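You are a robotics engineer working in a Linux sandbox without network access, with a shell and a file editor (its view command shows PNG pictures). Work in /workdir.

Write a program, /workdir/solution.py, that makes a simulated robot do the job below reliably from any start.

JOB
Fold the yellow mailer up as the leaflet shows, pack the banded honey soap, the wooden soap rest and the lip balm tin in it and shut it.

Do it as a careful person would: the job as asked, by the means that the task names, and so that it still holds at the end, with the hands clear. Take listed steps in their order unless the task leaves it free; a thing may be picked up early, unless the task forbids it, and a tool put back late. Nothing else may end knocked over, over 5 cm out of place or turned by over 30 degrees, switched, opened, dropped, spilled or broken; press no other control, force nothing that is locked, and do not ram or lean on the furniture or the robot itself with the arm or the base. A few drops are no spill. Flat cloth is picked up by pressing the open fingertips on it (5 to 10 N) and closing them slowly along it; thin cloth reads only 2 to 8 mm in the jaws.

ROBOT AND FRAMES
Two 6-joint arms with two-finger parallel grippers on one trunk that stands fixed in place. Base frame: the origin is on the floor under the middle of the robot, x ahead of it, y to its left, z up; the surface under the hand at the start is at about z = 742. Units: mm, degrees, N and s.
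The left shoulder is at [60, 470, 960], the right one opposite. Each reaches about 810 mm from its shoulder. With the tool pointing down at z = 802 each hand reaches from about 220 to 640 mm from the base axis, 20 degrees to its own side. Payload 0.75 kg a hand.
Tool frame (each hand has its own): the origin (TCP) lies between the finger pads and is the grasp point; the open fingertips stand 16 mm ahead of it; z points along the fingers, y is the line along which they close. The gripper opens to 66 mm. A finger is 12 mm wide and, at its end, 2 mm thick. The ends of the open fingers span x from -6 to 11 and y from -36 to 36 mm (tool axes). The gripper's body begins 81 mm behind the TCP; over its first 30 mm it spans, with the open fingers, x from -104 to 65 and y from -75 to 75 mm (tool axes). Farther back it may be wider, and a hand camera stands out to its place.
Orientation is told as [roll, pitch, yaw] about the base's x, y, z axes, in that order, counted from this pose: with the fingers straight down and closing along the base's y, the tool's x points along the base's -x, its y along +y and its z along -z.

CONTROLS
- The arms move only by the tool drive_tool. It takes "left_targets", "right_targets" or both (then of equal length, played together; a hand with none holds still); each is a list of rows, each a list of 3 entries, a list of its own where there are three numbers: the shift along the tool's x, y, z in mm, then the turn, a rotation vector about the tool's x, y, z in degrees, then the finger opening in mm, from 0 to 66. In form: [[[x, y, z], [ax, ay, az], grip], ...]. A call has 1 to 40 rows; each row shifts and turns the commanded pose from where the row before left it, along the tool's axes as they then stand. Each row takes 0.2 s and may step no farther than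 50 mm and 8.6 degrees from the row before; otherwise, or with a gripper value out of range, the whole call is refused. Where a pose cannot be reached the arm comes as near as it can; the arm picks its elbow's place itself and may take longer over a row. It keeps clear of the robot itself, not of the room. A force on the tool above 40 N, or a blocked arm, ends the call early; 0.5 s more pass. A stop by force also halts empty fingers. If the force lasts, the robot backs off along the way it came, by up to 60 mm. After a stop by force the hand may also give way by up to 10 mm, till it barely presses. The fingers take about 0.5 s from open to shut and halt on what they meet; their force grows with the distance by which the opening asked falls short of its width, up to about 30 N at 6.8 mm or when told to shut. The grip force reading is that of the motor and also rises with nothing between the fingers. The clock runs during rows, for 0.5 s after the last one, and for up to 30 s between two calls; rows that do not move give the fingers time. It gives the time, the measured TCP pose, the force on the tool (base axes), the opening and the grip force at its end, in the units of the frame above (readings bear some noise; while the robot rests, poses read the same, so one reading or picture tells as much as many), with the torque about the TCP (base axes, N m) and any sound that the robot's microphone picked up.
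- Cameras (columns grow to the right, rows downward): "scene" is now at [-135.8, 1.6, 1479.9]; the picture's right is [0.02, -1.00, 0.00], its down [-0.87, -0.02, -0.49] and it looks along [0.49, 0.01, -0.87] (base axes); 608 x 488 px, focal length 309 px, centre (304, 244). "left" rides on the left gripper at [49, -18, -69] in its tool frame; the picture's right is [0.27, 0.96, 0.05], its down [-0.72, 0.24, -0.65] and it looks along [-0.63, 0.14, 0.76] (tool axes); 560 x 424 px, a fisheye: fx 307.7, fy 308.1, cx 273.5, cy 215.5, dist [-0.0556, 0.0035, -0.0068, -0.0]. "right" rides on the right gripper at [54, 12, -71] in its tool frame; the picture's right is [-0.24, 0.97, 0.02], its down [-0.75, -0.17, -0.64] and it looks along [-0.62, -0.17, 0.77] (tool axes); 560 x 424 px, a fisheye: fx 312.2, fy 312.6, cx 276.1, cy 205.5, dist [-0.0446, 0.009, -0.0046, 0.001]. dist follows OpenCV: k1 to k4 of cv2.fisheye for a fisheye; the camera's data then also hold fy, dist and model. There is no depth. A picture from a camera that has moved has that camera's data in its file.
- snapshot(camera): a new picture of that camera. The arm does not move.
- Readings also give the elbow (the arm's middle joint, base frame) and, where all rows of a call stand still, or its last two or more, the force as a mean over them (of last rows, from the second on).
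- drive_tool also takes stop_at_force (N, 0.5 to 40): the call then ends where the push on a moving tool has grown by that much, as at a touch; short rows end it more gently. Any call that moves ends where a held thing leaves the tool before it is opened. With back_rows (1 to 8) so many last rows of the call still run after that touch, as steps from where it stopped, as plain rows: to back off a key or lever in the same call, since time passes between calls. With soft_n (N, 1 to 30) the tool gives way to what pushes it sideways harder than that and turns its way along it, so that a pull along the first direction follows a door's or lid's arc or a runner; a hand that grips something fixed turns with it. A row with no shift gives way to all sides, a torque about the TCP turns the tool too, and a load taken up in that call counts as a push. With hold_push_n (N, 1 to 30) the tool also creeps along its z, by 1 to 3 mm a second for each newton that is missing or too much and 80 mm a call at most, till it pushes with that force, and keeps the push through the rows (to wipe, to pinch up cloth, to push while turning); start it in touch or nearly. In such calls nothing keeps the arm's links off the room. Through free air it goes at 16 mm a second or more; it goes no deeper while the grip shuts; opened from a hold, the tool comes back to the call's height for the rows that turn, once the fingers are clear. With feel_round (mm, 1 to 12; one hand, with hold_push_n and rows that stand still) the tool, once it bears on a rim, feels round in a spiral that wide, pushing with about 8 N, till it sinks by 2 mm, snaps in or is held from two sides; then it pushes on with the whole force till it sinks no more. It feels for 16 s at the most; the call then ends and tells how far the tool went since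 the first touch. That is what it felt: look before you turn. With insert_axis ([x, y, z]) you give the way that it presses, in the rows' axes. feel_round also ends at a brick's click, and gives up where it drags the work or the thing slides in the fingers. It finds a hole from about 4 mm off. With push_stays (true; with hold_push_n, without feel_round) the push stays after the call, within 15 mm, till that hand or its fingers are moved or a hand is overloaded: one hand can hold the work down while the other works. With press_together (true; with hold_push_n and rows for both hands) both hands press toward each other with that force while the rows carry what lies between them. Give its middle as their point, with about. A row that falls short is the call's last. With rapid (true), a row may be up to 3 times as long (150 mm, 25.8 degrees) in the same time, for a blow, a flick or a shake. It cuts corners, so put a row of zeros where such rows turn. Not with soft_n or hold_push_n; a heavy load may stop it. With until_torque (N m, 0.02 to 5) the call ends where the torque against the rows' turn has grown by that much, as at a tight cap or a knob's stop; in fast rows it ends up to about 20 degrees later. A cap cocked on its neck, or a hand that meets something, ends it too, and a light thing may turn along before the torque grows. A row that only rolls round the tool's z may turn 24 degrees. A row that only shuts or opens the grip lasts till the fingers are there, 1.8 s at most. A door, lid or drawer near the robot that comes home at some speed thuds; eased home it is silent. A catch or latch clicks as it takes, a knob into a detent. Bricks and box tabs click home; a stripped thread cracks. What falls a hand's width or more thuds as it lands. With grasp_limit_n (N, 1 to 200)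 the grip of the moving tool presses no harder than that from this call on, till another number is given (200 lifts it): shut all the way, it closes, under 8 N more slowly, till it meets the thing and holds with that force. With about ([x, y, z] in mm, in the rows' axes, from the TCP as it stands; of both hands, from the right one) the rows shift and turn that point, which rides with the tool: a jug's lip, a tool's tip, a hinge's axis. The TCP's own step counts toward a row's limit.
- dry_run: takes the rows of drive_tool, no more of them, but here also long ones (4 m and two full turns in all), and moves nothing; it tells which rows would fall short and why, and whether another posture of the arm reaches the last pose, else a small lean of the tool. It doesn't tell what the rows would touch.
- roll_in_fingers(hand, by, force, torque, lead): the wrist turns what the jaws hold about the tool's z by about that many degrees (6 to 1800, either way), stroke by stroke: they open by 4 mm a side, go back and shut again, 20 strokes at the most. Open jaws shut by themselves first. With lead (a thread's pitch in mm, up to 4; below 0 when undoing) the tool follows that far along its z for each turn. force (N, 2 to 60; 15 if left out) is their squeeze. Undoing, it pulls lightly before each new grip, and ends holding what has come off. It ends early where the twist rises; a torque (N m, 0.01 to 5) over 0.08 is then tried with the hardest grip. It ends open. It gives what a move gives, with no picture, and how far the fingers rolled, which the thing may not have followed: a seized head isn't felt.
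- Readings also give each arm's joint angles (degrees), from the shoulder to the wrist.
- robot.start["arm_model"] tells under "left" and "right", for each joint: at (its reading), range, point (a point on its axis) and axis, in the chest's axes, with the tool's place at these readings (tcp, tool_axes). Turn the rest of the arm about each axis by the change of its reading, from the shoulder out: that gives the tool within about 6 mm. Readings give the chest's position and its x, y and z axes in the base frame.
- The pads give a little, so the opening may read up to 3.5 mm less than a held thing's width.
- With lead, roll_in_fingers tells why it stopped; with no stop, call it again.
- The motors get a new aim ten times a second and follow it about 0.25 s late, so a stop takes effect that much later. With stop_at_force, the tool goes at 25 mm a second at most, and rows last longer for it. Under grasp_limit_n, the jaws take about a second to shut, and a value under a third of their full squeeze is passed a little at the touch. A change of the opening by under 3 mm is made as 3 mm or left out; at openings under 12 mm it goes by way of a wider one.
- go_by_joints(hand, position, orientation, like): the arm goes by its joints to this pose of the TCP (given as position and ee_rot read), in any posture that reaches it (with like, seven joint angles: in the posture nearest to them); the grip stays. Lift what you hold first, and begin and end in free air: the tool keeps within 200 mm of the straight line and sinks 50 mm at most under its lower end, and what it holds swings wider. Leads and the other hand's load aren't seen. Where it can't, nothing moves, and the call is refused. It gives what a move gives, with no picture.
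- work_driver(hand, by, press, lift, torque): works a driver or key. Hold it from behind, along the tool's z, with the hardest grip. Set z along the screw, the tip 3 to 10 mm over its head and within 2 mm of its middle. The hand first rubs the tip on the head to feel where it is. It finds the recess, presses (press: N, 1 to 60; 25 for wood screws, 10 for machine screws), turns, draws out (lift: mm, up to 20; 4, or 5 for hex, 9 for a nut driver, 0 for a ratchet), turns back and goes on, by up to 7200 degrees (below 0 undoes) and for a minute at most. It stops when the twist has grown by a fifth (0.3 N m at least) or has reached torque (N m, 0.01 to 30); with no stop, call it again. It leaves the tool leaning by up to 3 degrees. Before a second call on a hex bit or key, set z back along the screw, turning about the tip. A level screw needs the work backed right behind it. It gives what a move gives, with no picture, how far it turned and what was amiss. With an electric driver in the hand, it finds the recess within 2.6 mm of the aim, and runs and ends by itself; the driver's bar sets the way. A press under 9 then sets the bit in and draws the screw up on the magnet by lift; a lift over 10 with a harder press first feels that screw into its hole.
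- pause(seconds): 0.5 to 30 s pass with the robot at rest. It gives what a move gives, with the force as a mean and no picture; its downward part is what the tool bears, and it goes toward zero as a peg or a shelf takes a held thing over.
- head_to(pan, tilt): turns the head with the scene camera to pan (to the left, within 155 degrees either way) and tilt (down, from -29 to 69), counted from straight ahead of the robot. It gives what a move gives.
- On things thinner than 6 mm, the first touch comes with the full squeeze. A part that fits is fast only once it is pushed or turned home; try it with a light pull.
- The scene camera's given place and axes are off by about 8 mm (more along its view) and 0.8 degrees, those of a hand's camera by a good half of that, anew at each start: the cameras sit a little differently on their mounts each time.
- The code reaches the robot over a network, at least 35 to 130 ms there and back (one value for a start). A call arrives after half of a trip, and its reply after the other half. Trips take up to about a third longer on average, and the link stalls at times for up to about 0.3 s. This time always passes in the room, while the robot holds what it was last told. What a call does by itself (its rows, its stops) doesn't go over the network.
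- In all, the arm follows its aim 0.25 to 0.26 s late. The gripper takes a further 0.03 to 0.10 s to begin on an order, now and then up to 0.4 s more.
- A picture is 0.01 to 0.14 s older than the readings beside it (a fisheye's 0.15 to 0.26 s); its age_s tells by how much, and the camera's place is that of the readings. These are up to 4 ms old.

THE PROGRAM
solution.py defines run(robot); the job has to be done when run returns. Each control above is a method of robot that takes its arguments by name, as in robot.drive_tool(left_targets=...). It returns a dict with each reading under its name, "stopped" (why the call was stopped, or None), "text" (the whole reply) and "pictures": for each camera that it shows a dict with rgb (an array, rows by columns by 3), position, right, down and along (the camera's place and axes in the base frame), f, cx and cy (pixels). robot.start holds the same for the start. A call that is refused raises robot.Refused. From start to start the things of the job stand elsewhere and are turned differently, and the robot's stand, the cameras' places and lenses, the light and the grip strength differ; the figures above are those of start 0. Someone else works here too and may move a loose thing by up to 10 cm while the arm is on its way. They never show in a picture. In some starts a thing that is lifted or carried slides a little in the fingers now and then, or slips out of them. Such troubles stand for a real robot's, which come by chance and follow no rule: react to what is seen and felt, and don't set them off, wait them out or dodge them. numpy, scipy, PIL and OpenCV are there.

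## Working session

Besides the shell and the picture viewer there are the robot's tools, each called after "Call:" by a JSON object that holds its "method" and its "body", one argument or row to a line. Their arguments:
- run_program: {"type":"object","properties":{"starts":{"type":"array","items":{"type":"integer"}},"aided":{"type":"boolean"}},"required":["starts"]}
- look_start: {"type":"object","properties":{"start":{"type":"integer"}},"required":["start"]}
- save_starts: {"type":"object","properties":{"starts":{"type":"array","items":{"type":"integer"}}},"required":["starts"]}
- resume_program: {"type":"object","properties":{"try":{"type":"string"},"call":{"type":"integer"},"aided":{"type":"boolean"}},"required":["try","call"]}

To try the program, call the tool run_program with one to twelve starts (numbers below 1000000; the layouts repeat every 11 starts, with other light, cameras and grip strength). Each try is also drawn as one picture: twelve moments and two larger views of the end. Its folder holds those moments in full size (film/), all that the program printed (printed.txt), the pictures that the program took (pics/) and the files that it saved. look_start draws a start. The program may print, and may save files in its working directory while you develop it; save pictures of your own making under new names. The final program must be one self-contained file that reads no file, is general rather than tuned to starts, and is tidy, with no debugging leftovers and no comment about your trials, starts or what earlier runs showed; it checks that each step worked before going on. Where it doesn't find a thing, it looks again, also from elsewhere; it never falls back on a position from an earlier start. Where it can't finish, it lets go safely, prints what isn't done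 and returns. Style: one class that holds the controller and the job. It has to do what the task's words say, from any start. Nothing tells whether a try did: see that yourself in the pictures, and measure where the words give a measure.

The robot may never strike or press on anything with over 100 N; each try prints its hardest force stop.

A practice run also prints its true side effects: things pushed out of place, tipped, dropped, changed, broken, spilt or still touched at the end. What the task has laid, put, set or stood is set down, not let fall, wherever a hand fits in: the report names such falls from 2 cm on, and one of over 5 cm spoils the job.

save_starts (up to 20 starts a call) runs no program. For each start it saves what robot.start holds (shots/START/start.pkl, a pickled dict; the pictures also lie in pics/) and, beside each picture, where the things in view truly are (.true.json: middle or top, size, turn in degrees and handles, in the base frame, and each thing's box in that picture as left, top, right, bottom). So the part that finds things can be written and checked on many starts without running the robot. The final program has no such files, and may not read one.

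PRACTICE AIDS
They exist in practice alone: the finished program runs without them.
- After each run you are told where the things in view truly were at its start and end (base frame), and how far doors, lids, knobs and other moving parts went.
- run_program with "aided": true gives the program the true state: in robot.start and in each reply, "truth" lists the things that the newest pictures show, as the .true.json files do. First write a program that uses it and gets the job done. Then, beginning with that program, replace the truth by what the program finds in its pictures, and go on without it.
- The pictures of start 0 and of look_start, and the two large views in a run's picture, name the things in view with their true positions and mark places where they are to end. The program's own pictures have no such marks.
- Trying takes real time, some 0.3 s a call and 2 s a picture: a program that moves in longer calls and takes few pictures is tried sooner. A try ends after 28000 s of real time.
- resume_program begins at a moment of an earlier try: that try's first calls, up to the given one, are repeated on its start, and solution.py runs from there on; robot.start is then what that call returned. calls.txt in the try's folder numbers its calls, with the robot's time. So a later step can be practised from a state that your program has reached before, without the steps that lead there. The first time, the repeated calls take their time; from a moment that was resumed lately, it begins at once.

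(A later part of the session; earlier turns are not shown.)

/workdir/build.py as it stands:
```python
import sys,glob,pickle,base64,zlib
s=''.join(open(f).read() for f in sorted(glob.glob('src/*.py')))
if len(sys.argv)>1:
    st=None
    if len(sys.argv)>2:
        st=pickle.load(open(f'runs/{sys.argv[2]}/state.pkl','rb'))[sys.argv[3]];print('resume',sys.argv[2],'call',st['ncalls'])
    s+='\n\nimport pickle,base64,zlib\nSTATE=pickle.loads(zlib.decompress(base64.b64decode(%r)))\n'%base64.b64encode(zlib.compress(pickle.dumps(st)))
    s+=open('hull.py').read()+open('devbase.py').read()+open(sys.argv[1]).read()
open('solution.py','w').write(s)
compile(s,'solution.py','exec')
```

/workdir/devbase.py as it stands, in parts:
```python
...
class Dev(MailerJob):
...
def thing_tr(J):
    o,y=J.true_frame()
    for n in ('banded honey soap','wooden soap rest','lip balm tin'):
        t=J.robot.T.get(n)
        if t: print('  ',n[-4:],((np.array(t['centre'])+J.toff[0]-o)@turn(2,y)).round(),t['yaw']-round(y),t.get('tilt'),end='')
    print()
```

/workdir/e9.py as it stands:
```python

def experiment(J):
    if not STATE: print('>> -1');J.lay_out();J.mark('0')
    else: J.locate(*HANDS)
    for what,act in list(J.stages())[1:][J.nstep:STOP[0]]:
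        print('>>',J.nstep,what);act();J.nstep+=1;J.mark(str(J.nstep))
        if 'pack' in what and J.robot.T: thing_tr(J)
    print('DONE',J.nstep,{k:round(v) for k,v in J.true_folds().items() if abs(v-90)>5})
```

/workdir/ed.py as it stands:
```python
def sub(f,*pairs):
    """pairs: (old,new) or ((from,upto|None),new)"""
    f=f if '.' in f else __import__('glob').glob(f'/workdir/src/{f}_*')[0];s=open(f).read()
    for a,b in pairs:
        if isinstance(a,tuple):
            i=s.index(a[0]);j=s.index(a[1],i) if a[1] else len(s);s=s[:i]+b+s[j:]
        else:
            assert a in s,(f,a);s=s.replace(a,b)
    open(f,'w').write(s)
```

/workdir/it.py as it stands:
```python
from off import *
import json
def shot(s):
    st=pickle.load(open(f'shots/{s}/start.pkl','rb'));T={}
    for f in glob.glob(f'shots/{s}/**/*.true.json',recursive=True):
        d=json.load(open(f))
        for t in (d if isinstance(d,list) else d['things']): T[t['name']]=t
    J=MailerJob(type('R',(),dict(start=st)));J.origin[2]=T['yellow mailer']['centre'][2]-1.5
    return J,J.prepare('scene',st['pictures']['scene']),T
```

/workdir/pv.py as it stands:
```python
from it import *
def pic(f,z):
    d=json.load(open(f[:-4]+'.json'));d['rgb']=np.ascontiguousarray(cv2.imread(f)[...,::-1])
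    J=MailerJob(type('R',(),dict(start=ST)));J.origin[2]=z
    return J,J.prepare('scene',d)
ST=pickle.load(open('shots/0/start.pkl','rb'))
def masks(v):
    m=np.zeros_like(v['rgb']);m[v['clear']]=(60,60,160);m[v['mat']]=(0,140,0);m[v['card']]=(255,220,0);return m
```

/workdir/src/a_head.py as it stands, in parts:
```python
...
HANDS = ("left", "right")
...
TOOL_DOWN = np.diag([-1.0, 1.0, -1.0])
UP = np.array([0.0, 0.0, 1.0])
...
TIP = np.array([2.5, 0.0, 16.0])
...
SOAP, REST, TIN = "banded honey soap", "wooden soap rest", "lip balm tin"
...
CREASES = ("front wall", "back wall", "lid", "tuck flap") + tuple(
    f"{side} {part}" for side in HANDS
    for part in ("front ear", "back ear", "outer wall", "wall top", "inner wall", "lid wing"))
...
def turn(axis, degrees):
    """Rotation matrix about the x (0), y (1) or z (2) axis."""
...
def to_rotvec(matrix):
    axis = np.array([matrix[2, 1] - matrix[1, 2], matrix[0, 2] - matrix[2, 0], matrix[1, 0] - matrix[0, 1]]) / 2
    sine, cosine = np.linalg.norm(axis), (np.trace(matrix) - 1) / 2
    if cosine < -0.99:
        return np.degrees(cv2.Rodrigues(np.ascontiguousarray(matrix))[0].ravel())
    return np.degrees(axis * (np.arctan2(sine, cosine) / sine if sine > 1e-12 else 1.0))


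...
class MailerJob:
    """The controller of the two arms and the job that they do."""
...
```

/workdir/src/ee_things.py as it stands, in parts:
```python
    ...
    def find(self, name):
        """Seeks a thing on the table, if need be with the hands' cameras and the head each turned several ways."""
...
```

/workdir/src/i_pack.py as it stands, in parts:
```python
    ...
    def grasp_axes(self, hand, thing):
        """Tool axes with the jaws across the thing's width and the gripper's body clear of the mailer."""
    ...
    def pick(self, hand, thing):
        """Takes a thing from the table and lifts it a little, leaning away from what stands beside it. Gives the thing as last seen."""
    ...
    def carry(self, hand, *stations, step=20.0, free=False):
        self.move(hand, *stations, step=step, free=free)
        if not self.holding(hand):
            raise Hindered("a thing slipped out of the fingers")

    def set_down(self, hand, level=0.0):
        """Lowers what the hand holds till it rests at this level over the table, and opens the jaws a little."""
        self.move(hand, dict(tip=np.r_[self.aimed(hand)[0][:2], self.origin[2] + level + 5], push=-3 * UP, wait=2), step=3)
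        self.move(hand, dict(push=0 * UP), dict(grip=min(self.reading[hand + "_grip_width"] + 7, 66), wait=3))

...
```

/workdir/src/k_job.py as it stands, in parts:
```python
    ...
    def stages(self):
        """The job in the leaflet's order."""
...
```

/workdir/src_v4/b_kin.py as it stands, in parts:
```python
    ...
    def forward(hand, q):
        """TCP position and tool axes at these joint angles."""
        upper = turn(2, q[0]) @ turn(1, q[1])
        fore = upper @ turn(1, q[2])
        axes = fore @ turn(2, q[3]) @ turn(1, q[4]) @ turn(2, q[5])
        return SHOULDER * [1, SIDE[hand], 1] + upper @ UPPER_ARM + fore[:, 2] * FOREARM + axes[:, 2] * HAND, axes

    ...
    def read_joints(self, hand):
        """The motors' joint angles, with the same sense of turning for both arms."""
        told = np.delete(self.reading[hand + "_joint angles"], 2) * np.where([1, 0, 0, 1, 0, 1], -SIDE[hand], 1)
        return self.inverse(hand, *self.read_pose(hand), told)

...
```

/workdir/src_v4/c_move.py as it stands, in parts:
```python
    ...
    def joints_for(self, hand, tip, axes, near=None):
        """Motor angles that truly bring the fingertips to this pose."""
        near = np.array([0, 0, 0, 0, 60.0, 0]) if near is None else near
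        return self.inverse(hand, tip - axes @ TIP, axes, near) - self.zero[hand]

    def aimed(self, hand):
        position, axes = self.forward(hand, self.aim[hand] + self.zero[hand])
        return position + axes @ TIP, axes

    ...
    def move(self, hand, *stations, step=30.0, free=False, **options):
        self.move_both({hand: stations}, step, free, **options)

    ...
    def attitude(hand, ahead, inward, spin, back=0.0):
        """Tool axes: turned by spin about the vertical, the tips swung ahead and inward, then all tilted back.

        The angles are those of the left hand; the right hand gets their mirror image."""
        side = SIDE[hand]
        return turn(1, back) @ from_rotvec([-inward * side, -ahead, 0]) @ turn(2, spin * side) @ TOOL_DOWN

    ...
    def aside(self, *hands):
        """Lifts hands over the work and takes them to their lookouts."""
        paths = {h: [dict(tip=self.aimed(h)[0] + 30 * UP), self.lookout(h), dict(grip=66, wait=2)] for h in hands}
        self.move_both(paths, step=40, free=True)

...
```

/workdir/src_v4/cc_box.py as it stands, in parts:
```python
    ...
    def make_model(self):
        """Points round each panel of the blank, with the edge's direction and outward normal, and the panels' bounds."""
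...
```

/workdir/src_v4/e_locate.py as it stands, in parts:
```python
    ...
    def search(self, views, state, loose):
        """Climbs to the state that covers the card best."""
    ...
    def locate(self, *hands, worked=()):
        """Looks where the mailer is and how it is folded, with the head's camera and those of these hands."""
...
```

View /workdir/view/m.png

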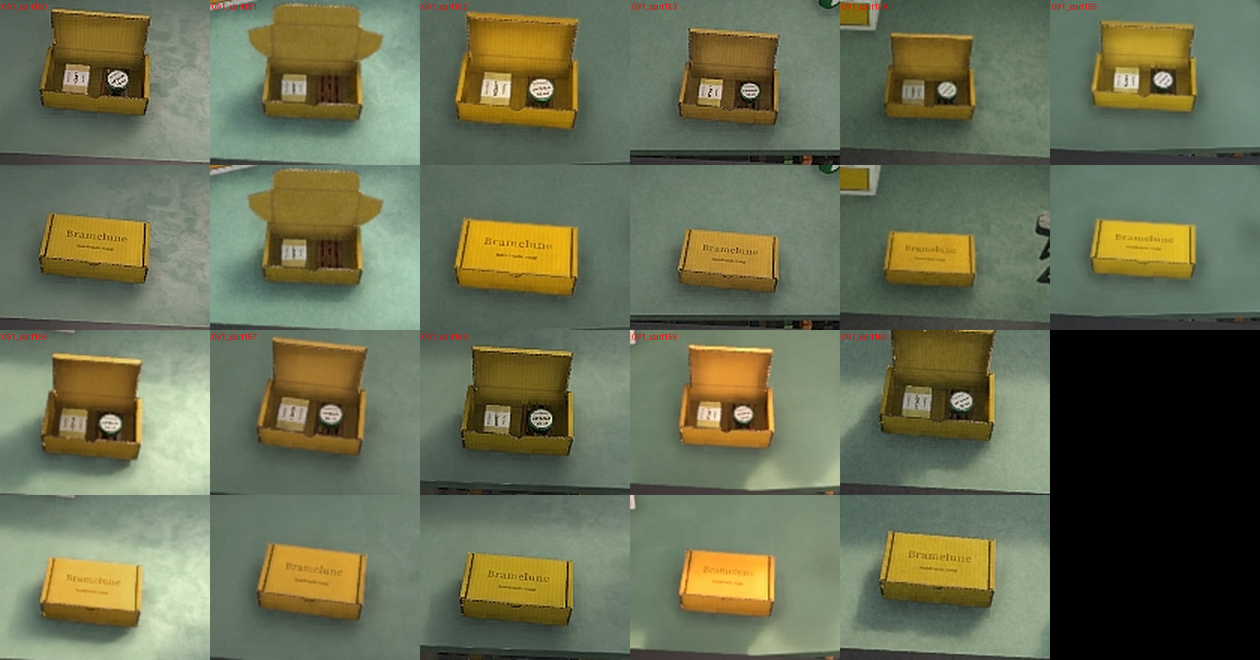

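```bash
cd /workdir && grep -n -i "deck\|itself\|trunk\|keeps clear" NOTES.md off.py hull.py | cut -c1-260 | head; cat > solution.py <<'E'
def run(robot):
    r=robot.start
    print([l for l in r['text'].split('\n') if not l.startswith(('left','chest','head','time'))], r['stopped'])
E
```

```text
(no output)
```

Call:
{"method": "resume_program", "body": {
  "try": "091_start151",
  "call": 461
}}

```text
start 151: the program ran to its end; ended at 1024 s after 0 calls; force stops 0; side effects: the hand isn't clear of gift balm; picture: runs/092_start151/film.png
truly, at the start (base frame, mm): yellow mailer middle [359.0, 61.0, 737.0], turned -83.0 degrees; banded honey soap middle [392.0, 392.0, 746.0], turned 99.0 degrees; yellow mailer inside top [363.0, 61.0, 739.0], turned -83.0 degrees; wooden soap rest middle [529.0, -192.0, 744.0], turned -116.0 degrees; lip balm tin middle [343.0, -193.0, 745.0], turned -103.0 degrees; yellow mailer left wall top middle [341.0, 215.0, 737.0], turned to 0.0 degrees (shut 90.0, open 0.0); yellow mailer left outer wall middle [345.0, 184.0, 737.0], turned to -0.0 degrees (shut 90.0, open 0.0); yellow mailer left inner wall middle [337.0, 246.0, 737.0], turned to 0.0 degrees (shut 90.0, open 0.0); yellow mailer left back ear middle [426.0, 186.0, 737.0], turned to 0.0 degrees (shut 90.0, open 0.0); yellow mailer right wall top middle [377.0, -94.0, 737.0], turned to 0.0 degrees (shut 90.0, open 0.0); yellow mailer right outer wall middle [374.0, -63.0, 737.0], turned to -0.0 degrees (shut 90.0, open 0.0); yellow mailer left front ear middle [265.0, 167.0, 737.0], turned to -0.0 degrees (shut 90.0, open 0.0); yellow mailer right inner wall middle [381.0, -124.0, 737.0], turned to 0.0 degrees (shut 90.0, open 0.0);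 yellow mailer right front ear middle [292.0, -65.0, 737.0], turned to -0.0 degrees (shut 90.0, open 0.0); yellow mailer left lid wing middle [509.0, 184.0, 737.0], turned to 0.0 degrees (shut 90.0, open 0.0); yellow mailer right back ear middle [453.0, -46.0, 737.0], turned to 0.0 degrees (shut 90.0, open 0.0)
truly, at the end (base frame, mm): yellow mailer middle [378.0, -4.0, 737.0], turned -90.0 degrees; banded honey soap middle [381.0, 35.0, 749.0], turned 1.0 degrees; yellow mailer inside top [382.0, -4.0, 739.0], turned -90.0 degrees; wooden soap rest middle [383.0, -40.0, 747.0], turned 1.0 degrees; lip balm tin middle [286.0, -263.0, 745.0], turned -102.0 degrees; yellow mailer right front ear middle [347.0, -97.0, 764.0], turned to 89.5 degrees (shut 90.0, open 0.0); yellow mailer right outer wall middle [378.0, -100.0, 765.0], turned to 89.5 degrees (shut 90.0, open 0.0); yellow mailer right wall top middle [378.0, -97.0, 793.0], turned to 92.7 degrees (shut 90.0, open 0.0); yellow mailer right inner wall middle [378.0, -93.0, 765.0], turned to 86.5 degrees (shut 90.0, open 0.0); yellow mailer right back ear middle [408.0, -97.0, 764.0], turned to 89.5 degrees (shut 90.0, open 0.0); yellow mailer right lid wing middle [432.0, -109.0, 846.0], turned to 0.2 degrees (shut 90.0, open 0.0); yellow mailer front wall middle [323.0, -4.0, 765.0], turned to 89.4 degrees (shut 90.0, open 0.0); yellow mailer back wall middle [432.0, -4.0, 765.0], turned to 90.4 degrees (shut 90.0, open 0.0); yellow mailer lid middle [432.0, -4.0, 846.0], turned to -0.6 degrees (shut 90.0, open 0.0); yellow mailer tuck flap middle [432.0, -4.0, 923.0], turned to -0.0 degrees (shut 90.0, open 0.0); yellow mailer left front ear middle [347.0, 90.0, 764.0], turned to 89.5 degrees (shut 90.0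, open 0.0)
truly, parts that move: yellow mailer left wall top turns from 90 (shut) to 0 (open) degrees: 0 at the start, 0 to 98.8 on the way, 93.1 at the end; yellow mailer left outer wall turns from 90 (shut) to 0 (open) degrees: -0 at the start, -1.2 to 90.5 on the way, 89.5 at the end; yellow mailer left inner wall turns from 90 (shut) to 0 (open) degrees: 0 at the start, 0 to 100.3 on the way, 86.1 at the end; yellow mailer left back ear turns from 90 (shut) to 0 (open) degrees: 0 at the start, -0.1 to 172 on the way, 89.5 at the end; yellow mailer right wall top turns from 90 (shut) to 0 (open) degrees: 0 at the start, 0 to 99.1 on the way, 92.7 at the end; yellow mailer right outer wall turns from 90 (shut) to 0 (open) degrees: -0 at the start, -0 to 90.6 on the way, 89.5 at the end; yellow mailer left front ear turns from 90 (shut) to 0 (open) degrees: -0 at the start, -77.8 to 172 on the way, 89.5 at the end; yellow mailer right inner wall turns from 90 (shut) to 0 (open) degrees: 0 at the start, 0 to 101.3 on the way, 86.5 at the end
['right_position: [277.4, -253.4, 761.1]', 'right_ee_rot: [-1.8, 9.9, 148.6]', 'right_wrist_force: [-0.1, 1.3, 0.6]', 'right_moment: [-0.05, 0.01, -0.02]', 'right_grip_width: 66.0', 'right_finger_force: 0.1', 'right_joint angles: [51.2, 19.3, 0.0, 133.1, -22.3, 26.2, -77.7]', 'right_elbow: [157.0, -349.0, 1223.1]', "right hand out of reach, approached as far as the arm can: row 2 (row 2: the arm would meet the robot's body; short by 4.0 mm and 0.0 degrees)", "right joints allow a turn about the tool's z of: [250.0, 0.0]"] None
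```

```bash
cd /workdir && python3 build.py && cat >> solution.py <<'E'

def run(robot):
    J=MailerJob(robot);h='right'
    def probe(y,spin,lean,z=730):
        ax=turn(1,lean)@J.attitude(h,0,0,spin)@turn(1,10)
        p,R=J.forward(h,J.command[h]);rows=[]
        for x in range(370,199,-5):
            to=np.array([x,y,z+5.+max(33*abs(ax[2,1])-3,0)])-ax@TIP
            rows.append([(R.T@(to-p)).tolist(),to_rotvec(R.T@ax).tolist(),66.]);p,R=to,ax
        t=robot.dry_run(right_targets=rows)['text'];m=re.search(r'rows? (\d+)',t)
        if not m or 'short' not in t: return ' ok '
        return f"{370-5*(int(m.group(1))-2)}{'b' if 'body' in t else '?'}"
    J.move(h,dict(tip=J.aimed(h)[0]+150*UP))
    for spin in range(-180,151,30):
        J.move(h,dict(tip=np.array([370,-330,960.]),axes=J.attitude(h,0,0,spin)))
        print(spin,round(J.read_joints(h)[5]),' | '.join(' '.join(probe(y,spin,lean) for y in (-150,-263,-380,-500)) for lean in (0,12)))
E
```

```text
(no output)
```

Call:
{"method": "resume_program", "body": {
  "try": "091_start151",
  "call": 461
}}

```text
start 151: the program ran to its end; ended at 1059 s after 109 calls; force stops 0; side effects: none; picture: runs/093_start151/film.png
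truly, at the start (base frame, mm): yellow mailer middle [359.0, 61.0, 737.0], turned -83.0 degrees; banded honey soap middle [392.0, 392.0, 746.0], turned 99.0 degrees; yellow mailer inside top [363.0, 61.0, 739.0], turned -83.0 degrees; wooden soap rest middle [529.0, -192.0, 744.0], turned -116.0 degrees; lip balm tin middle [343.0, -193.0, 745.0], turned -103.0 degrees; yellow mailer left wall top middle [341.0, 215.0, 737.0], turned to 0.0 degrees (shut 90.0, open 0.0); yellow mailer left outer wall middle [345.0, 184.0, 737.0], turned to -0.0 degrees (shut 90.0, open 0.0); yellow mailer left inner wall middle [337.0, 246.0, 737.0], turned to 0.0 degrees (shut 90.0, open 0.0); yellow mailer left back ear middle [426.0, 186.0, 737.0], turned to 0.0 degrees (shut 90.0, open 0.0); yellow mailer right wall top middle [377.0, -94.0, 737.0], turned to 0.0 degrees (shut 90.0, open 0.0); yellow mailer right outer wall middle [374.0, -63.0, 737.0], turned to -0.0 degrees (shut 90.0, open 0.0); yellow mailer left front ear middle [265.0, 167.0, 737.0], turned to -0.0 degrees (shut 90.0, open 0.0); yellow mailer right inner wall middle [381.0, -124.0, 737.0], turned to 0.0 degrees (shut 90.0, open 0.0); yellow mailer right front ear middle [292.0, -65.0, 737.0], turned to -0.0 degrees (shut 90.0, open 0.0); yellow mailer left lid wing middle [509.0, 184.0, 737.0], turned to 0.0 degrees (shut 90.0, open 0.0); yellow mailer right back ear middle [453.0, -46.0, 737.0], turned to 0.0 degrees (shut 90.0, open 0.0)
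truly, at the end (base frame, mm): yellow mailer middle [378.0, -4.0, 737.0], turned -90.0 degrees; banded honey soap middle [381.0, 35.0, 749.0], turned 1.0 degrees; yellow mailer inside top [382.0, -4.0, 739.0], turned -90.0 degrees; wooden soap rest middle [383.0, -40.0, 747.0], turned 1.0 degrees; lip balm tin middle [286.0, -263.0, 745.0], turned -102.0 degrees; yellow mailer right lid wing middle [432.0, -109.0, 846.0], turned to 0.2 degrees (shut 90.0, open 0.0); yellow mailer right wall top middle [378.0, -97.0, 793.0], turned to 92.7 degrees (shut 90.0, open 0.0); yellow mailer right outer wall middle [378.0, -100.0, 765.0], turned to 89.5 degrees (shut 90.0, open 0.0); yellow mailer right inner wall middle [378.0, -93.0, 765.0], turned to 86.5 degrees (shut 90.0, open 0.0); kitchen roll middle [664.0, -332.0, 851.0], turned -89.0 degrees; yellow mailer tuck flap middle [432.0, -4.0, 923.0], turned to -0.0 degrees (shut 90.0, open 0.0); yellow mailer lid middle [432.0, -4.0, 846.0], turned to -0.6 degrees (shut 90.0, open 0.0); yellow mailer left lid wing middle [432.0, 102.0, 846.0], turned to 0.1 degrees (shut 90.0, open 0.0); yellow mailer left wall top middle [378.0, 90.0, 793.0], turned to 93.1 degrees (shut 90.0, open 0.0); yellow mailer front wall middle [323.0, -4.0, 765.0], turned to 89.4 degrees (shut 90.0, open 0.0); yellow mailer back wall middle [432.0, -4.0, 765.0], turned to 90.4 degrees (shut 90.0, open 0.0)
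truly, parts that move: yellow mailer left wall top turns from 90 (shut) to 0 (open) degrees: 0 at the start, 0 to 93.1 on the way, 93.1 at the end; yellow mailer left outer wall turns from 90 (shut) to 0 (open) degrees: -0 at the start, -0 to -0 on the way, -0 at the end; yellow mailer left inner wall turns from 90 (shut) to 0 (open) degrees: 0 at the start, 0 to 86.1 on the way, 86.1 at the end; yellow mailer left back ear turns from 90 (shut) to 0 (open) degrees: 0 at the start, 0 to 0 on the way, 0 at the end; yellow mailer right wall top turns from 90 (shut) to 0 (open) degrees: 0 at the start, 0 to 92.7 on the way, 92.7 at the end; yellow mailer right outer wall turns from 90 (shut) to 0 (open) degrees: -0 at the start, -0 to 89.5 on the way, 89.5 at the end; yellow mailer left front ear turns from 90 (shut) to 0 (open) degrees: -0 at the start, -0 to -0 on the way, -0 at the end; yellow mailer right inner wall turns from 90 (shut) to 0 (open) degrees: 0 at the start, 0 to 86.5 on the way, 86.5 at the end
-180 -156 305b 305b 305b 375? | 205b 210b 260b 375?
-150 -126 300b 300b 300b 300b | 230b 230b 225b 270b
-120 -96 260b 260b 260b 260b | 235b 235b 235b 235b
-90 -66 255b 255b 250b 250b | 225b 225b 230b 230b
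-60 -36 240b 240b 240b 240b | 220b 220b 220b 215b
-30 -6 220b 220b 220b 220b | 205b 205b 205b 205b
0 24 215b 215b 215b 215b |  ok   ok   ok   ok 
30 53 220b 220b 220b 220b | 205b 205b 205b  ok 
60 83 240b 240b 240b 240b | 220b 220b 215b 215b
90 113 255b 255b 250b 250b | 225b 225b 230b 230b
120 143 260b 260b 260b 260b | 235b 235b 235b 235b
150 174 375? 375? 300b 300b | 375? 230? 270b 245b
```

```bash
cd /workdir && python3 - <<'E'
from ed import sub
sub('i',('''the gripper's body clear of the mailer."""''','''the gripper's body clear of the mailer and of the robot's trunk."""'''),
('''        def room(axes):
            if abs(self.joints_for(hand, point, axes)[5]) > 168:
                return -1
            return min(np.linalg.norm(card[:, None] - (point + body @ axes.T), axis=2).min(), 50)
''','''        def cramp(axes):
            return max(TRUNK_CLEAR + 50 * axes[0, 0] - point[0], 0)

        def room(axes):
            if abs(self.joints_for(hand, point, axes)[5]) > 168:
                return -np.inf
            return min(np.linalg.norm(card[:, None] - (point + body @ axes.T), axis=2).min(), 50) - cramp(axes)
'''),
('''        return max((self.attitude(hand, 0, 0, spin) @ turn(1, 10) for spin in spins), key=room)
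''','''        axes = max((self.attitude(hand, 0, 0, spin) @ turn(1, 10) for spin in spins), key=room)
        return turn(1, min(cramp(axes) / 2, 12)) @ axes
'''))
sub('a',("JOINT_SLACK =","TRUNK_CLEAR = 272.0  # the least x on the table at which a gripper that is turned sideways clears the trunk\nJOINT_SLACK ="))
E
cat > t4.py <<'E'
from pv import *
J=MailerJob(type('R',(),dict(start=ST)));J.origin=np.array([378,0,735.]);J.model=J.make_model()
J.folds={n:(0. if n in('lid','tuck flap') or 'wing' in n else 90.) for n in CREASES}
for name,yaw in ((TIN,0),(REST,0),(REST,45),(REST,90),(REST,135)):
  print(name[-4:],yaw,end=': ')
  for x in (250,286,307,330):
    for y in (-170,-263,-400):
        a=J.grasp_axes('right',dict(name=name,yaw=yaw,place=np.array([x,y])));m=a@TOOL_DOWN
        print(f"{-np.degrees(np.arctan2(m[1,0],m[0,0])):.0f}/{np.degrees(np.arcsin(abs(a[2,1]))):.0f}",end=' ')
    print('|',end=' ')
  print()
E
python3 t4.py; python3 build.py e9.py
```

```text
 tin 0: -30/0 -30/0 -30/0 | -110/1 -30/0 -30/0 | -110/0 -110/0 -110/0 | -110/0 -150/0 -150/0 | 
rest 0: -0/0 -0/0 -0/0 | -0/0 -0/0 -0/0 | -0/0 -0/0 -0/0 | -0/0 -180/0 -180/0 | 
rest 45: -45/0 -45/0 -45/0 | -45/0 -45/0 -45/0 | -45/0 -45/0 -45/0 | -45/0 135/0 -45/0 | 
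rest 90: -92/11 -92/11 -92/11 | -90/0 -90/0 -90/0 | -90/0 -90/0 -90/0 | 90/0 -90/0 -90/0 | 
rest 135: 45/0 45/0 45/0 | 45/0 45/0 45/0 | 45/0 -135/0 -135/0 | 45/0 -135/0 -135/0 | 
```

Call:
{"method": "run_program", "body": {
  "starts": [151],
  "aided": true
}}

```text
start 151: the program ran to its end; ended at 1238 s after 524 calls; force stops 0; side effects: none; picture: runs/094_start151/film.png
truly, at the start (base frame, mm): yellow mailer middle [359.0, 61.0, 737.0], turned -83.0 degrees; banded honey soap middle [392.0, 392.0, 746.0], turned 99.0 degrees; yellow mailer inside top [363.0, 61.0, 739.0], turned -83.0 degrees; wooden soap rest middle [529.0, -192.0, 744.0], turned -116.0 degrees; lip balm tin middle [343.0, -193.0, 745.0], turned -103.0 degrees; yellow mailer left wall top middle [341.0, 215.0, 737.0], turned to 0.0 degrees (shut 90.0, open 0.0); yellow mailer left outer wall middle [345.0, 184.0, 737.0], turned to -0.0 degrees (shut 90.0, open 0.0); yellow mailer left inner wall middle [337.0, 246.0, 737.0], turned to 0.0 degrees (shut 90.0, open 0.0); yellow mailer left back ear middle [426.0, 186.0, 737.0], turned to 0.0 degrees (shut 90.0, open 0.0); yellow mailer right wall top middle [377.0, -94.0, 737.0], turned to 0.0 degrees (shut 90.0, open 0.0); yellow mailer right outer wall middle [374.0, -63.0, 737.0], turned to -0.0 degrees (shut 90.0, open 0.0); yellow mailer left front ear middle [265.0, 167.0, 737.0], turned to -0.0 degrees (shut 90.0, open 0.0); yellow mailer right inner wall middle [381.0, -124.0, 737.0], turned to 0.0 degrees (shut 90.0, open 0.0); yellow mailer right front ear middle [292.0, -65.0, 737.0], turned to -0.0 degrees (shut 90.0, open 0.0); yellow mailer left lid wing middle [509.0, 184.0, 737.0], turned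 to 0.0 degrees (shut 90.0, open 0.0); yellow mailer right back ear middle [453.0, -46.0, 737.0], turned to 0.0 degrees (shut 90.0, open 0.0)
truly, at the end (base frame, mm): yellow mailer right wall top middle [360.0, -101.0, 793.0], turned to 93.5 degrees (shut 90.0, open 0.0); yellow mailer left wall top middle [371.0, 86.0, 793.0], turned to 89.5 degrees (shut 90.0, open 0.0); yellow mailer right outer wall middle [360.0, -104.0, 765.0], turned to 89.5 degrees (shut 90.0, open 0.0); yellow mailer left outer wall middle [371.0, 89.0, 765.0], turned to 89.5 degrees (shut 90.0, open 0.0); yellow mailer right inner wall middle [360.0, -97.0, 765.0], turned to 85.8 degrees (shut 90.0, open 0.0); yellow mailer right lid wing middle [361.0, -90.0, 771.0], turned to 98.1 degrees (shut 90.0, open 0.0); yellow mailer left inner wall middle [371.0, 82.0, 766.0], turned to 89.7 degrees (shut 90.0, open 0.0); yellow mailer lid middle [366.0, -7.0, 791.0], turned to 91.2 degrees (shut 90.0, open 0.0); yellow mailer front wall middle [311.0, -4.0, 765.0], turned to 89.1 degrees (shut 90.0, open 0.0); kitchen roll middle [664.0, -332.0, 851.0], turned -89.0 degrees; mailer leaflet middle [679.0, 371.0, 868.0], turned -70.0 degrees
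truly, parts that move: yellow mailer left wall top turns from 90 (shut) to 0 (open) degrees: 0 at the start, 0 to 99.2 on the way, 89.5 at the end; yellow mailer left outer wall turns from 90 (shut) to 0 (open) degrees: -0 at the start, -1.8 to 90.6 on the way, 89.5 at the end; yellow mailer left inner wall turns from 90 (shut) to 0 (open) degrees: 0 at the start, 0 to 109 on the way, 89.7 at the end; yellow mailer left back ear turns from 90 (shut) to 0 (open) degrees: 0 at the start, -0.1 to 172 on the way, 89.5 at the end; yellow mailer right wall top turns from 90 (shut) to 0 (open) degrees: 0 at the start, 0 to 99.2 on the way, 93.5 at the end; yellow mailer right outer wall turns from 90 (shut) to 0 (open) degrees: -0 at the start, -0 to 90.6 on the way, 89.5 at the end; yellow mailer left front ear turns from 90 (shut) to 0 (open) degrees: -0 at the start, -75.3 to 172 on the way, 89.5 at the end; yellow mailer right inner wall turns from 90 (shut) to 0 (open) degrees: 0 at the start, 0 to 109.1 on the way, 85.8 at the end
```

```bash
cd /workdir && ./q 1 160 12; grep -h " pin " runs/094*/printed.txt; grep -h "soap \[" runs/094*/printed.txt | tail -1; ./s 094_start151 12 12 130 | head -12
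```

```text
## 094_start151
-1: SURVEY [358. 59.2 734.9] 6 [194.4 109.5 56. ] [-1. 0.8 -2.1]
-1: SURVEY [381.5 3.5 735.2] 1 [194.4 109.5 56. ] [-1.5 -1.5 -1.8]
1: RETRY folding the front wall
16: 521 loc a0.76 364,-9,-4 lid87 VERR lid87/91
16: DONE 17 {'left lid wing': 98, 'right lid wing': 98}
61 pin  tin 0.77>0.96 [ 340. -194.] y0 w46 err[-2.  -0.2] y-76 w47.0
83 pin rest 0.88>0.86 [ 525. -197.] y62 w51 err[-3.  -4.2] y-1 w52.0
374 pin soap 0.81>0.85 [391. 392.] y100 w50 err[0.5 1.5] y2 w50.0
377 pin soap 0.85>0.85 [392. 392.] y100 w50 err[1.5 1.5] y2 w50.0
403 pin rest 0.90>0.86 [ 546. -218.] y2 w51 err[-0.5 -3.5] y1 w52.0
429 pin  tin 0.78>0.97 [ 337. -300.] y0 w46 err[-2.5  0.5] y64 w47.0
   soap [ 4. 39. 12.] 1.0 0   rest [  2. -36.  10.] 0.0 0    tin [  6. -39.  27.] -32.0 0
>> 12 pack the lip balm tin
422 loc a0.75 368,-8,-3 lid1
429 pin tin 0.78>0.97 [337. -300.] y0 w46 err[-2.5 0.5] y64 w47.0
431 lower: R[-16 -293 15] m[0 0 1] F[0 1 1] g66:0 
432 lower: R[-17 -293 5] m[-1 0 0] F[1 1 1] g66:0 
433 pick: R[-16 -293 5] m[-1 1 0] F[0 0 11] g45:33 
434 pick: R[-16 -294 16] m[0 0 1] F[2 1 -2] g45:34 
437 carry: R[4 -37 48] m[1 1 0] F[1 1 0] g45:33 
438 carry: R[4 -38 40] m[1 1 0] F[1 1 1] g45:32 
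439 set_down: R[4 -39 25] m[1 0 0] F[-1 -2 9] g45:34 
440 set_down: R[4 -39 22] m[1 -1 -3] F[0 1 1] g52:0 
441 put_in: R[-48 -125 103] m[2 3 2] F[1 4 -1] g52:0 
```

```bash
cd /workdir && cat > e14.py <<'E'

def experiment(J):
    J.locate(*HANDS);Dev.verbose=0
    for name,place,yaw in ((TIN,(280,-250),0),(REST,(295,-370),10),(SOAP,(266,290),100)):
        t=J.find(name);h=HANDS[int(t['place'][1]<0)];J.pick(h,t)
        ax=J.grasp_axes(h,dict(t,place=place,yaw=yaw))
        J.carry(h,dict(tip=J.aimed(h)[0]+30*UP),dict(tip=np.r_[place,J.origin[2]+45],axes=ax),dict(tip=np.r_[place,J.origin[2]+15]),step=8)
        J.set_down(h);J.move(h,dict(tip=J.aimed(h)[0]+60*UP,grip=66),step=8);J.aside(*HANDS)
    for what,act in list(J.stages())[1:][10:13]:
        print('>>',J.nstep,what);act();J.nstep+=1;thing_tr(J)
    print('DONE')
E
python3 build.py e14.py 094_start151 10
```

```text
resume 094_start151 call 364
```

Call:
{"method": "resume_program", "body": {
  "try": "094_start151",
  "call": 364,
  "aided": true
}}

```text
start 151: the program ran to its end; ended at 1143 s after 140 calls; force stops 0; side effects: none; picture: runs/095_start151/film.png
truly, at the start (base frame, mm): yellow mailer middle [359.0, 61.0, 737.0], turned -83.0 degrees; banded honey soap middle [392.0, 392.0, 746.0], turned 99.0 degrees; yellow mailer inside top [363.0, 61.0, 739.0], turned -83.0 degrees; wooden soap rest middle [529.0, -192.0, 744.0], turned -116.0 degrees; lip balm tin middle [343.0, -193.0, 745.0], turned -103.0 degrees; yellow mailer left wall top middle [341.0, 215.0, 737.0], turned to 0.0 degrees (shut 90.0, open 0.0); yellow mailer left outer wall middle [345.0, 184.0, 737.0], turned to -0.0 degrees (shut 90.0, open 0.0); yellow mailer left inner wall middle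 [337.0, 246.0, 737.0], turned to 0.0 degrees (shut 90.0, open 0.0); yellow mailer left back ear middle [426.0, 186.0, 737.0], turned to 0.0 degrees (shut 90.0, open 0.0); yellow mailer right wall top middle [377.0, -94.0, 737.0], turned to 0.0 degrees (shut 90.0, open 0.0); yellow mailer right outer wall middle [374.0, -63.0, 737.0], turned to -0.0 degrees (shut 90.0, open 0.0); yellow mailer left front ear middle [265.0, 167.0, 737.0], turned to -0.0 degrees (shut 90.0, open 0.0); yellow mailer right inner wall middle [381.0, -124.0, 737.0], turned to 0.0 degrees (shut 90.0, open 0.0); yellow mailer right front ear middle [292.0, -65.0, 737.0], turned to -0.0 degrees (shut 90.0, open 0.0); yellow mailer left lid wing middle [509.0, 184.0, 737.0], turned to 0.0 degrees (shut 90.0, open 0.0); yellow mailer right back ear middle [453.0, -46.0, 737.0], turned to 0.0 degrees (shut 90.0, open 0.0)
truly, at the end (base frame, mm): yellow mailer middle [372.0, -5.0, 737.0], turned -92.0 degrees; banded honey soap middle [379.0, 33.0, 749.0], turned -2.0 degrees; yellow mailer inside top [376.0, -6.0, 739.0], turned -92.0 degrees; wooden soap rest middle [371.0, -42.0, 747.0], turned -2.0 degrees; lip balm tin middle [374.0, -47.0, 764.0], turned -36.0 degrees; yellow mailer right lid wing middle [422.0, -113.0, 846.0], turned to 0.1 degrees (shut 90.0, open 0.0); yellow mailer left lid wing middle [430.0, 98.0, 846.0], turned to 0.1 degrees (shut 90.0, open 0.0); yellow mailer right wall top middle [368.0, -99.0, 793.0], turned to 93.6 degrees (shut 90.0, open 0.0); yellow mailer left wall top middle [376.0, 88.0, 793.0], turned to 89.6 degrees (shut 90.0, open 0.0); yellow mailer left front ear middle [345.0, 89.0, 764.0], turned to 89.5 degrees (shut 90.0, open 0.0); yellow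 mailer left outer wall middle [376.0, 91.0, 765.0], turned to 89.5 degrees (shut 90.0, open 0.0); yellow mailer right outer wall middle [368.0, -102.0, 765.0], turned to 89.5 degrees (shut 90.0, open 0.0); yellow mailer left inner wall middle [375.0, 84.0, 766.0], turned to 89.7 degrees (shut 90.0, open 0.0); yellow mailer right inner wall middle [368.0, -95.0, 765.0], turned to 85.7 degrees (shut 90.0, open 0.0); yellow mailer tuck flap middle [426.0, -7.0, 923.0], turned to -0.0 degrees (shut 90.0, open 0.0); yellow mailer lid middle [426.0, -8.0, 846.0], turned to -0.5 degrees (shut 90.0, open 0.0)
truly, parts that move: yellow mailer left wall top turns from 90 (shut) to 0 (open) degrees: 0 at the start, 0 to 99.2 on the way, 89.6 at the end; yellow mailer left outer wall turns from 90 (shut) to 0 (open) degrees: -0 at the start, -1.8 to 90.6 on the way, 89.5 at the end; yellow mailer left inner wall turns from 90 (shut) to 0 (open) degrees: 0 at the start, 0 to 109 on the way, 89.7 at the end; yellow mailer left back ear turns from 90 (shut) to 0 (open) degrees: 0 at the start, -0.1 to 172 on the way, 89.5 at the end; yellow mailer right wall top turns from 90 (shut) to 0 (open) degrees: 0 at the start, 0 to 99.2 on the way, 93.6 at the end; yellow mailer right outer wall turns from 90 (shut) to 0 (open) degrees: -0 at the start, -0 to 90.6 on the way, 89.5 at the end; yellow mailer left front ear turns from 90 (shut) to 0 (open) degrees: -0 at the start, -75.3 to 172 on the way, 89.5 at the end; yellow mailer right inner wall turns from 90 (shut) to 0 (open) degrees: 0 at the start, 0 to 109.1 on the way, 85.7 at the end
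```

```bash
cd /workdir && grep -v " loc a" $(ls -d runs/* | tail -1)/printed.txt | sed 's/  */ /g' | cut -c1-190 | head -30; python3 build.py
```

```text
374 pin tin 0.78>0.97 [ 337. -300.] y0 w46 err[-2.5 0.5] y64 w47.0
391 pin rest 0.90>0.85 [ 546. -218.] y2 w51 err[-0.5 -3.5] y1 w52.0
409 pin soap 0.81>0.84 [392. 392.] y100 w50 err[1.5 1.5] y2 w50.0
412 pin soap 0.84>0.84 [392. 392.] y100 w50 err[1.5 1.5] y2 w50.0
>> 10 pack the banded honey soap
433 pin soap 0.77>0.85 [266. 293.] y100 w50 err[1.5 0.5] y2 w50.0
 soap [ 4. 37. 12.] 1.0 0 rest [ -44. -374. 7.] -166.0 0 tin [ -72. -259. 8.] 181.0 0
>> 11 pack the wooden soap rest
462 pin rest 0.88>0.83 [ 294. -370.] y10 w53 err[-3.5 -0.5] y2 w52.0
 soap [ 5. 38. 12.] 1.0 0 rest [ 1. -37. 10.] 1.0 0 tin [ -79. -250. 8.] 179.0 0
>> 12 pack the lip balm tin
488 pin tin 0.81>0.96 [ 278. -251.] y0 w46 err[-1.5 1.5] y5 w47.0
 soap [ 5. 38. 12.] 1.0 0 rest [ 1. -37. 10.] 1.0 0 tin [ 4. -42. 27.] -33.0 0
DONE
. 
```

```bash
cd /workdir && python3 build.py && cp solution.py final_v6.py && grep -c "truth\|pickle" solution.py; diff final_v5.py final_v6.py | wc -l
```

```text
0
21
```

Call:
{"method": "run_program", "body": {
  "starts": [161,162,163,164,165,166,167,168,169,170,171]
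}}

```text
start 161: the program ran to its end; ended at 1081 s after 471 calls; force stops 0; side effects: none; picture: runs/096_start161/film.png
truly, at the start (base frame, mm): yellow mailer middle [315.0, -46.0, 746.0], turned -92.0 degrees; banded honey soap middle [414.0, 356.0, 756.0], turned 8.0 degrees; yellow mailer inside top [320.0, -46.0, 747.0], turned -92.0 degrees; wooden soap rest middle [434.0, -347.0, 753.0], turned 163.0 degrees; lip balm tin middle [307.0, -301.0, 753.0], turned -76.0 degrees; yellow mailer left outer wall middle [320.0, 89.0, 746.0], turned to -0.0 degrees (shut 90.0, open 0.0); yellow mailer left wall top middle [321.0, 122.0, 746.0], turned to 0.0 degrees (shut 90.0, open 0.0); yellow mailer left back ear middle [403.0, 77.0, 746.0], turned to 0.0 degrees (shut 90.0, open 0.0); yellow mailer left inner wall middle [322.0, 155.0, 746.0], turned to 0.0 degrees (shut 90.0, open 0.0); yellow mailer left front ear middle [236.0, 83.0, 746.0], turned to -0.0 degrees (shut 90.0, open 0.0); yellow mailer back wall middle [401.0, -49.0, 746.0], turned to -0.0 degrees (shut 90.0, open 0.0); yellow mailer left lid wing middle [488.0, 64.0, 746.0], turned to 0.0 degrees (shut 90.0, open 0.0); yellow mailer front wall middle [231.0, -43.0, 746.0], turned to 0.0 degrees (shut 90.0, open 0.0); yellow mailer right inner wall middle [308.0, -246.0, 746.0], turned to 0.0 degrees (shut 90.0, open 0.0); yellow mailer right wall top middle [310.0, -214.0, 746.0], turned to 0.0 degrees (shut 90.0, open 0.0); yellow mailer lid middle [484.0, -52.0, 746.0], turned to -0.0 degrees (shut 90.0, open 0.0)
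truly, at the end (base frame, mm): yellow mailer right wall top middle [364.0, -100.0, 805.0], turned to 92.9 degrees (shut 90.0, open 0.0); yellow mailer left wall top middle [374.0, 103.0, 805.0], turned to 93.3 degrees (shut 90.0, open 0.0); yellow mailer right outer wall middle [364.0, -103.0, 776.0], turned to 89.5 degrees (shut 90.0, open 0.0); yellow mailer left outer wall middle [374.0, 107.0, 776.0], turned to 89.6 degrees (shut 90.0, open 0.0); yellow mailer right inner wall middle [364.0, -96.0, 776.0], turned to 86.4 degrees (shut 90.0, open 0.0); yellow mailer right lid wing middle [365.0, -88.0, 781.0], turned to 99.4 degrees (shut 90.0, open 0.0); yellow mailer left inner wall middle [374.0, 100.0, 776.0], turned to 86.0 degrees (shut 90.0, open 0.0); yellow mailer lid middle [369.0, 2.0, 803.0], turned to 91.2 degrees (shut 90.0, open 0.0); yellow mailer front wall middle [313.0, 5.0, 775.0], turned to 89.1 degrees (shut 90.0, open 0.0)
truly, parts that move: yellow mailer left outer wall turns from 90 (shut) to 0 (open) degrees: -0 at the start, -1.8 to 90.5 on the way, 89.6 at the end; yellow mailer left wall top turns from 90 (shut) to 0 (open) degrees: 0 at the start, 0 to 98.9 on the way, 93.3 at the end; yellow mailer left back ear turns from 90 (shut) to 0 (open) degrees: 0 at the start, 0 to 172 on the way, 89.5 at the end; yellow mailer left inner wall turns from 90 (shut) to 0 (open) degrees: 0 at the start, 0 to 109.2 on the way, 86 at the end; yellow mailer left front ear turns from 90 (shut) to 0 (open) degrees: -0 at the start, -58.8 to 172 on the way, 89.5 at the end; yellow mailer back wall turns from 90 (shut) to 0 (open) degrees: -0 at the start, -0 to 136.8 on the way, 91.2 at the end; yellow mailer left lid wing turns from 90 (shut)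 to 0 (open) degrees: 0 at the start, 0 to 168.7 on the way, 99.3 at the end; yellow mailer front wall turns from 90 (shut) to 0 (open) degrees: 0 at the start, -19.1 to 157.1 on the way, 89.1 at the end

start 162: the program ran to its end; ended at 941 s after 496 calls; force stops 0; side effects: none; picture: runs/096_start162/film.png
truly, at the start (base frame, mm): yellow mailer middle [359.0, 61.0, 737.0], turned -83.0 degrees; banded honey soap middle [392.0, 392.0, 746.0], turned 99.0 degrees; yellow mailer inside top [363.0, 61.0, 739.0], turned -83.0 degrees; wooden soap rest middle [529.0, -192.0, 744.0], turned -116.0 degrees; lip balm tin middle [343.0, -193.0, 745.0], turned -103.0 degrees; yellow mailer right inner wall middle [381.0, -124.0, 737.0], turned to 0.0 degrees (shut 90.0, open 0.0); yellow mailer right wall top middle [377.0, -94.0, 737.0], turned to 0.0 degrees (shut 90.0, open 0.0); yellow mailer right outer wall middle [374.0, -63.0, 737.0], turned to -0.0 degrees (shut 90.0, open 0.0); yellow mailer left outer wall middle [345.0, 184.0, 737.0], turned to -0.0 degrees (shut 90.0, open 0.0); yellow mailer left back ear middle [426.0, 186.0, 737.0], turned to 0.0 degrees (shut 90.0, open 0.0); yellow mailer left wall top middle [341.0, 215.0, 737.0], turned to 0.0 degrees (shut 90.0, open 0.0); yellow mailer left inner wall middle [337.0, 246.0, 737.0], turned to 0.0 degrees (shut 90.0, open 0.0); yellow mailer right back ear middle [453.0, -46.0, 737.0], turned to 0.0 degrees (shut 90.0, open 0.0); yellow mailer right front ear middle [292.0, -65.0, 737.0], turned to -0.0 degrees (shut 90.0, open 0.0); yellow mailer left front ear middle [265.0, 167.0, 737.0], turned to -0.0 degrees (shut 90.0, open 0.0); yellow mailer back wall middle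 [441.0, 70.0, 737.0], turned to -0.0 degrees (shut 90.0, open 0.0)
truly, at the end (base frame, mm): yellow mailer middle [394.0, 214.0, 786.0], turned -7.0 degrees; banded honey soap middle [392.0, 392.0, 746.0], turned 99.0 degrees; yellow mailer inside top [395.0, 217.0, 783.0], turned -7.0 degrees; wooden soap rest middle [549.0, -214.0, 744.0], turned 1.0 degrees; lip balm tin middle [341.0, -299.0, 745.0], turned -64.0 degrees; yellow mailer tuck flap middle [418.0, 419.0, 770.0], turned to -0.1 degrees (shut 90.0, open 0.0); yellow mailer left lid wing middle [305.0, 356.0, 756.0], turned to -1.2 degrees (shut 90.0, open 0.0); yellow mailer lid middle [410.0, 343.0, 757.0], turned to -0.4 degrees (shut 90.0, open 0.0); yellow mailer left inner wall middle [296.0, 282.0, 812.0], turned to 67.6 degrees (shut 90.0, open 0.0); yellow mailer left wall top middle [269.0, 272.0, 806.0], turned to 36.7 degrees (shut 90.0, open 0.0); yellow mailer front wall middle [394.0, 215.0, 851.0], turned to 81.6 degrees (shut 90.0, open 0.0); yellow mailer left back ear middle [306.0, 270.0, 765.0], turned to 86.9 degrees (shut 90.0, open 0.0); yellow mailer left front ear middle [303.0, 238.0, 831.0], turned to 88.2 degrees (shut 90.0, open 0.0); yellow mailer left outer wall middle [284.0, 248.0, 796.0], turned to 51.8 degrees (shut 90.0, open 0.0); yellow mailer right lid wing middle [514.0, 331.0, 757.0], turned to 1.3 degrees (shut 90.0, open 0.0); yellow mailer back wall middle [400.0, 265.0, 742.0], turned to 75.8 degrees (shut 90.0, open 0.0)
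truly, parts that move: yellow mailer right inner wall turns from 90 (shut) to 0 (open) degrees: 0 at the start, 0 to 4.9 on the way, 1.1 at the end; yellow mailer right wall top turns from 90 (shut) to 0 (open) degrees: 0 at the start, 0 to 5.8 on the way, 1 at the end; yellow mailer right outer wall turns from 90 (shut) to 0 (open) degrees: -0 at the start, -1.3 to 89.6 on the way, 36 at the end; yellow mailer left outer wall turns from 90 (shut) to 0 (open) degrees: -0 at the start, -1.8 to 90.6 on the way, 51.8 at the end; yellow mailer left back ear turns from 90 (shut) to 0 (open) degrees: 0 at the start, -0.1 to 172 on the way, 86.9 at the end; yellow mailer left wall top turns from 90 (shut) to 0 (open) degrees: 0 at the start, 0 to 73.4 on the way, 36.7 at the end; yellow mailer left inner wall turns from 90 (shut) to 0 (open) degrees: 0 at the start, 0 to 114.2 on the way, 67.6 at the end; yellow mailer right back ear turns from 90 (shut) to 0 (open) degrees: 0 at the start, 0 to 172 on the way, 71.5 at the end
While locking the left side wall: the mailer was lost from sight.
While locking the left side wall: the mailer was lost from sight.
While locking the left side wall: the mailer was lost from sight.
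While locking the left side wall: the mailer was lost from sight.
While locking the left side wall: the mailer was lost from sight.
While locking the left side wall: the mailer was lost from sight.
Stopped: locking the left side wall did not work. Not done: lock the left side, lock the right side, pack the banded honey soap, pack the wooden soap rest, pack the lip balm tin, fold the left wing, fold the right wing, fold the tuck flap, shut the lid.

start 163: the program ran to its end; ended at 1241 s after 537 calls; force stops 0; side effects: none; picture: runs/096_start163/film.png
truly, at the start (base frame, mm): yellow mailer middle [364.0, 71.0, 732.0], turned -77.0 degrees; banded honey soap middle [410.0, 439.0, 742.0], turned 116.0 degrees; yellow mailer inside top [368.0, 72.0, 734.0], turned -77.0 degrees; wooden soap rest middle [544.0, -169.0, 740.0], turned -102.0 degrees; lip balm tin middle [427.0, -184.0, 739.0], turned -75.0 degrees; yellow mailer right inner wall middle [410.0, -129.0, 732.0], turned to 0.0 degrees (shut 90.0, open 0.0); yellow mailer right wall top middle [402.0, -96.0, 732.0], turned to 0.0 degrees (shut 90.0, open 0.0); yellow mailer right outer wall middle [395.0, -63.0, 732.0], turned to 0.0 degrees (shut 90.0, open 0.0); yellow mailer right front ear middle [310.0, -72.0, 732.0], turned to -0.0 degrees (shut 90.0, open 0.0); yellow mailer right back ear middle [475.0, -34.0, 732.0], turned to 0.0 degrees (shut 90.0, open 0.0); yellow mailer left outer wall middle [334.0, 205.0, 732.0], turned to -0.0 degrees (shut 90.0, open 0.0); yellow mailer left front ear middle [253.0, 176.0, 732.0], turned to -0.0 degrees (shut 90.0, open 0.0); yellow mailer left wall top middle [326.0, 238.0, 732.0], turned to 0.0 degrees (shut 90.0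, open 0.0); yellow mailer right lid wing middle [557.0, -6.0, 732.0], turned to 0.0 degrees (shut 90.0, open 0.0); yellow mailer left inner wall middle [319.0, 271.0, 732.0], turned to 0.0 degrees (shut 90.0, open 0.0); yellow mailer front wall middle [280.0, 52.0, 732.0], turned to 0.0 degrees (shut 90.0, open 0.0)
truly, at the end (base frame, mm): yellow mailer right wall top middle [381.0, -103.0, 794.0], turned to 92.8 degrees (shut 90.0, open 0.0); yellow mailer left wall top middle [384.0, 103.0, 794.0], turned to 93.2 degrees (shut 90.0, open 0.0); yellow mailer right outer wall middle [381.0, -107.0, 763.0], turned to 89.6 degrees (shut 90.0, open 0.0); yellow mailer left outer wall middle [384.0, 107.0, 763.0], turned to 89.6 degrees (shut 90.0, open 0.0); yellow mailer right inner wall middle [381.0, -99.0, 763.0], turned to 86.5 degrees (shut 90.0, open 0.0); yellow mailer right lid wing middle [382.0, -92.0, 769.0], turned to 97.7 degrees (shut 90.0, open 0.0); yellow mailer left inner wall middle [384.0, 99.0, 763.0], turned to 86.1 degrees (shut 90.0, open 0.0); yellow mailer lid middle [383.0, 0.0, 792.0], turned to 91.2 degrees (shut 90.0, open 0.0); yellow mailer front wall middle [327.0, 1.0, 763.0], turned to 89.2 degrees (shut 90.0, open 0.0); kitchen roll middle [433.0, 637.0, 846.0], turned -45.0 degrees; mailer leaflet middle [735.0, 425.0, 864.0], turned -74.0 degrees; carrot soap middle [390.0, -243.0, 474.0], turned -87.0 degrees; charcoal soap middle [395.0, -297.0, 474.0], turned -85.0 degrees
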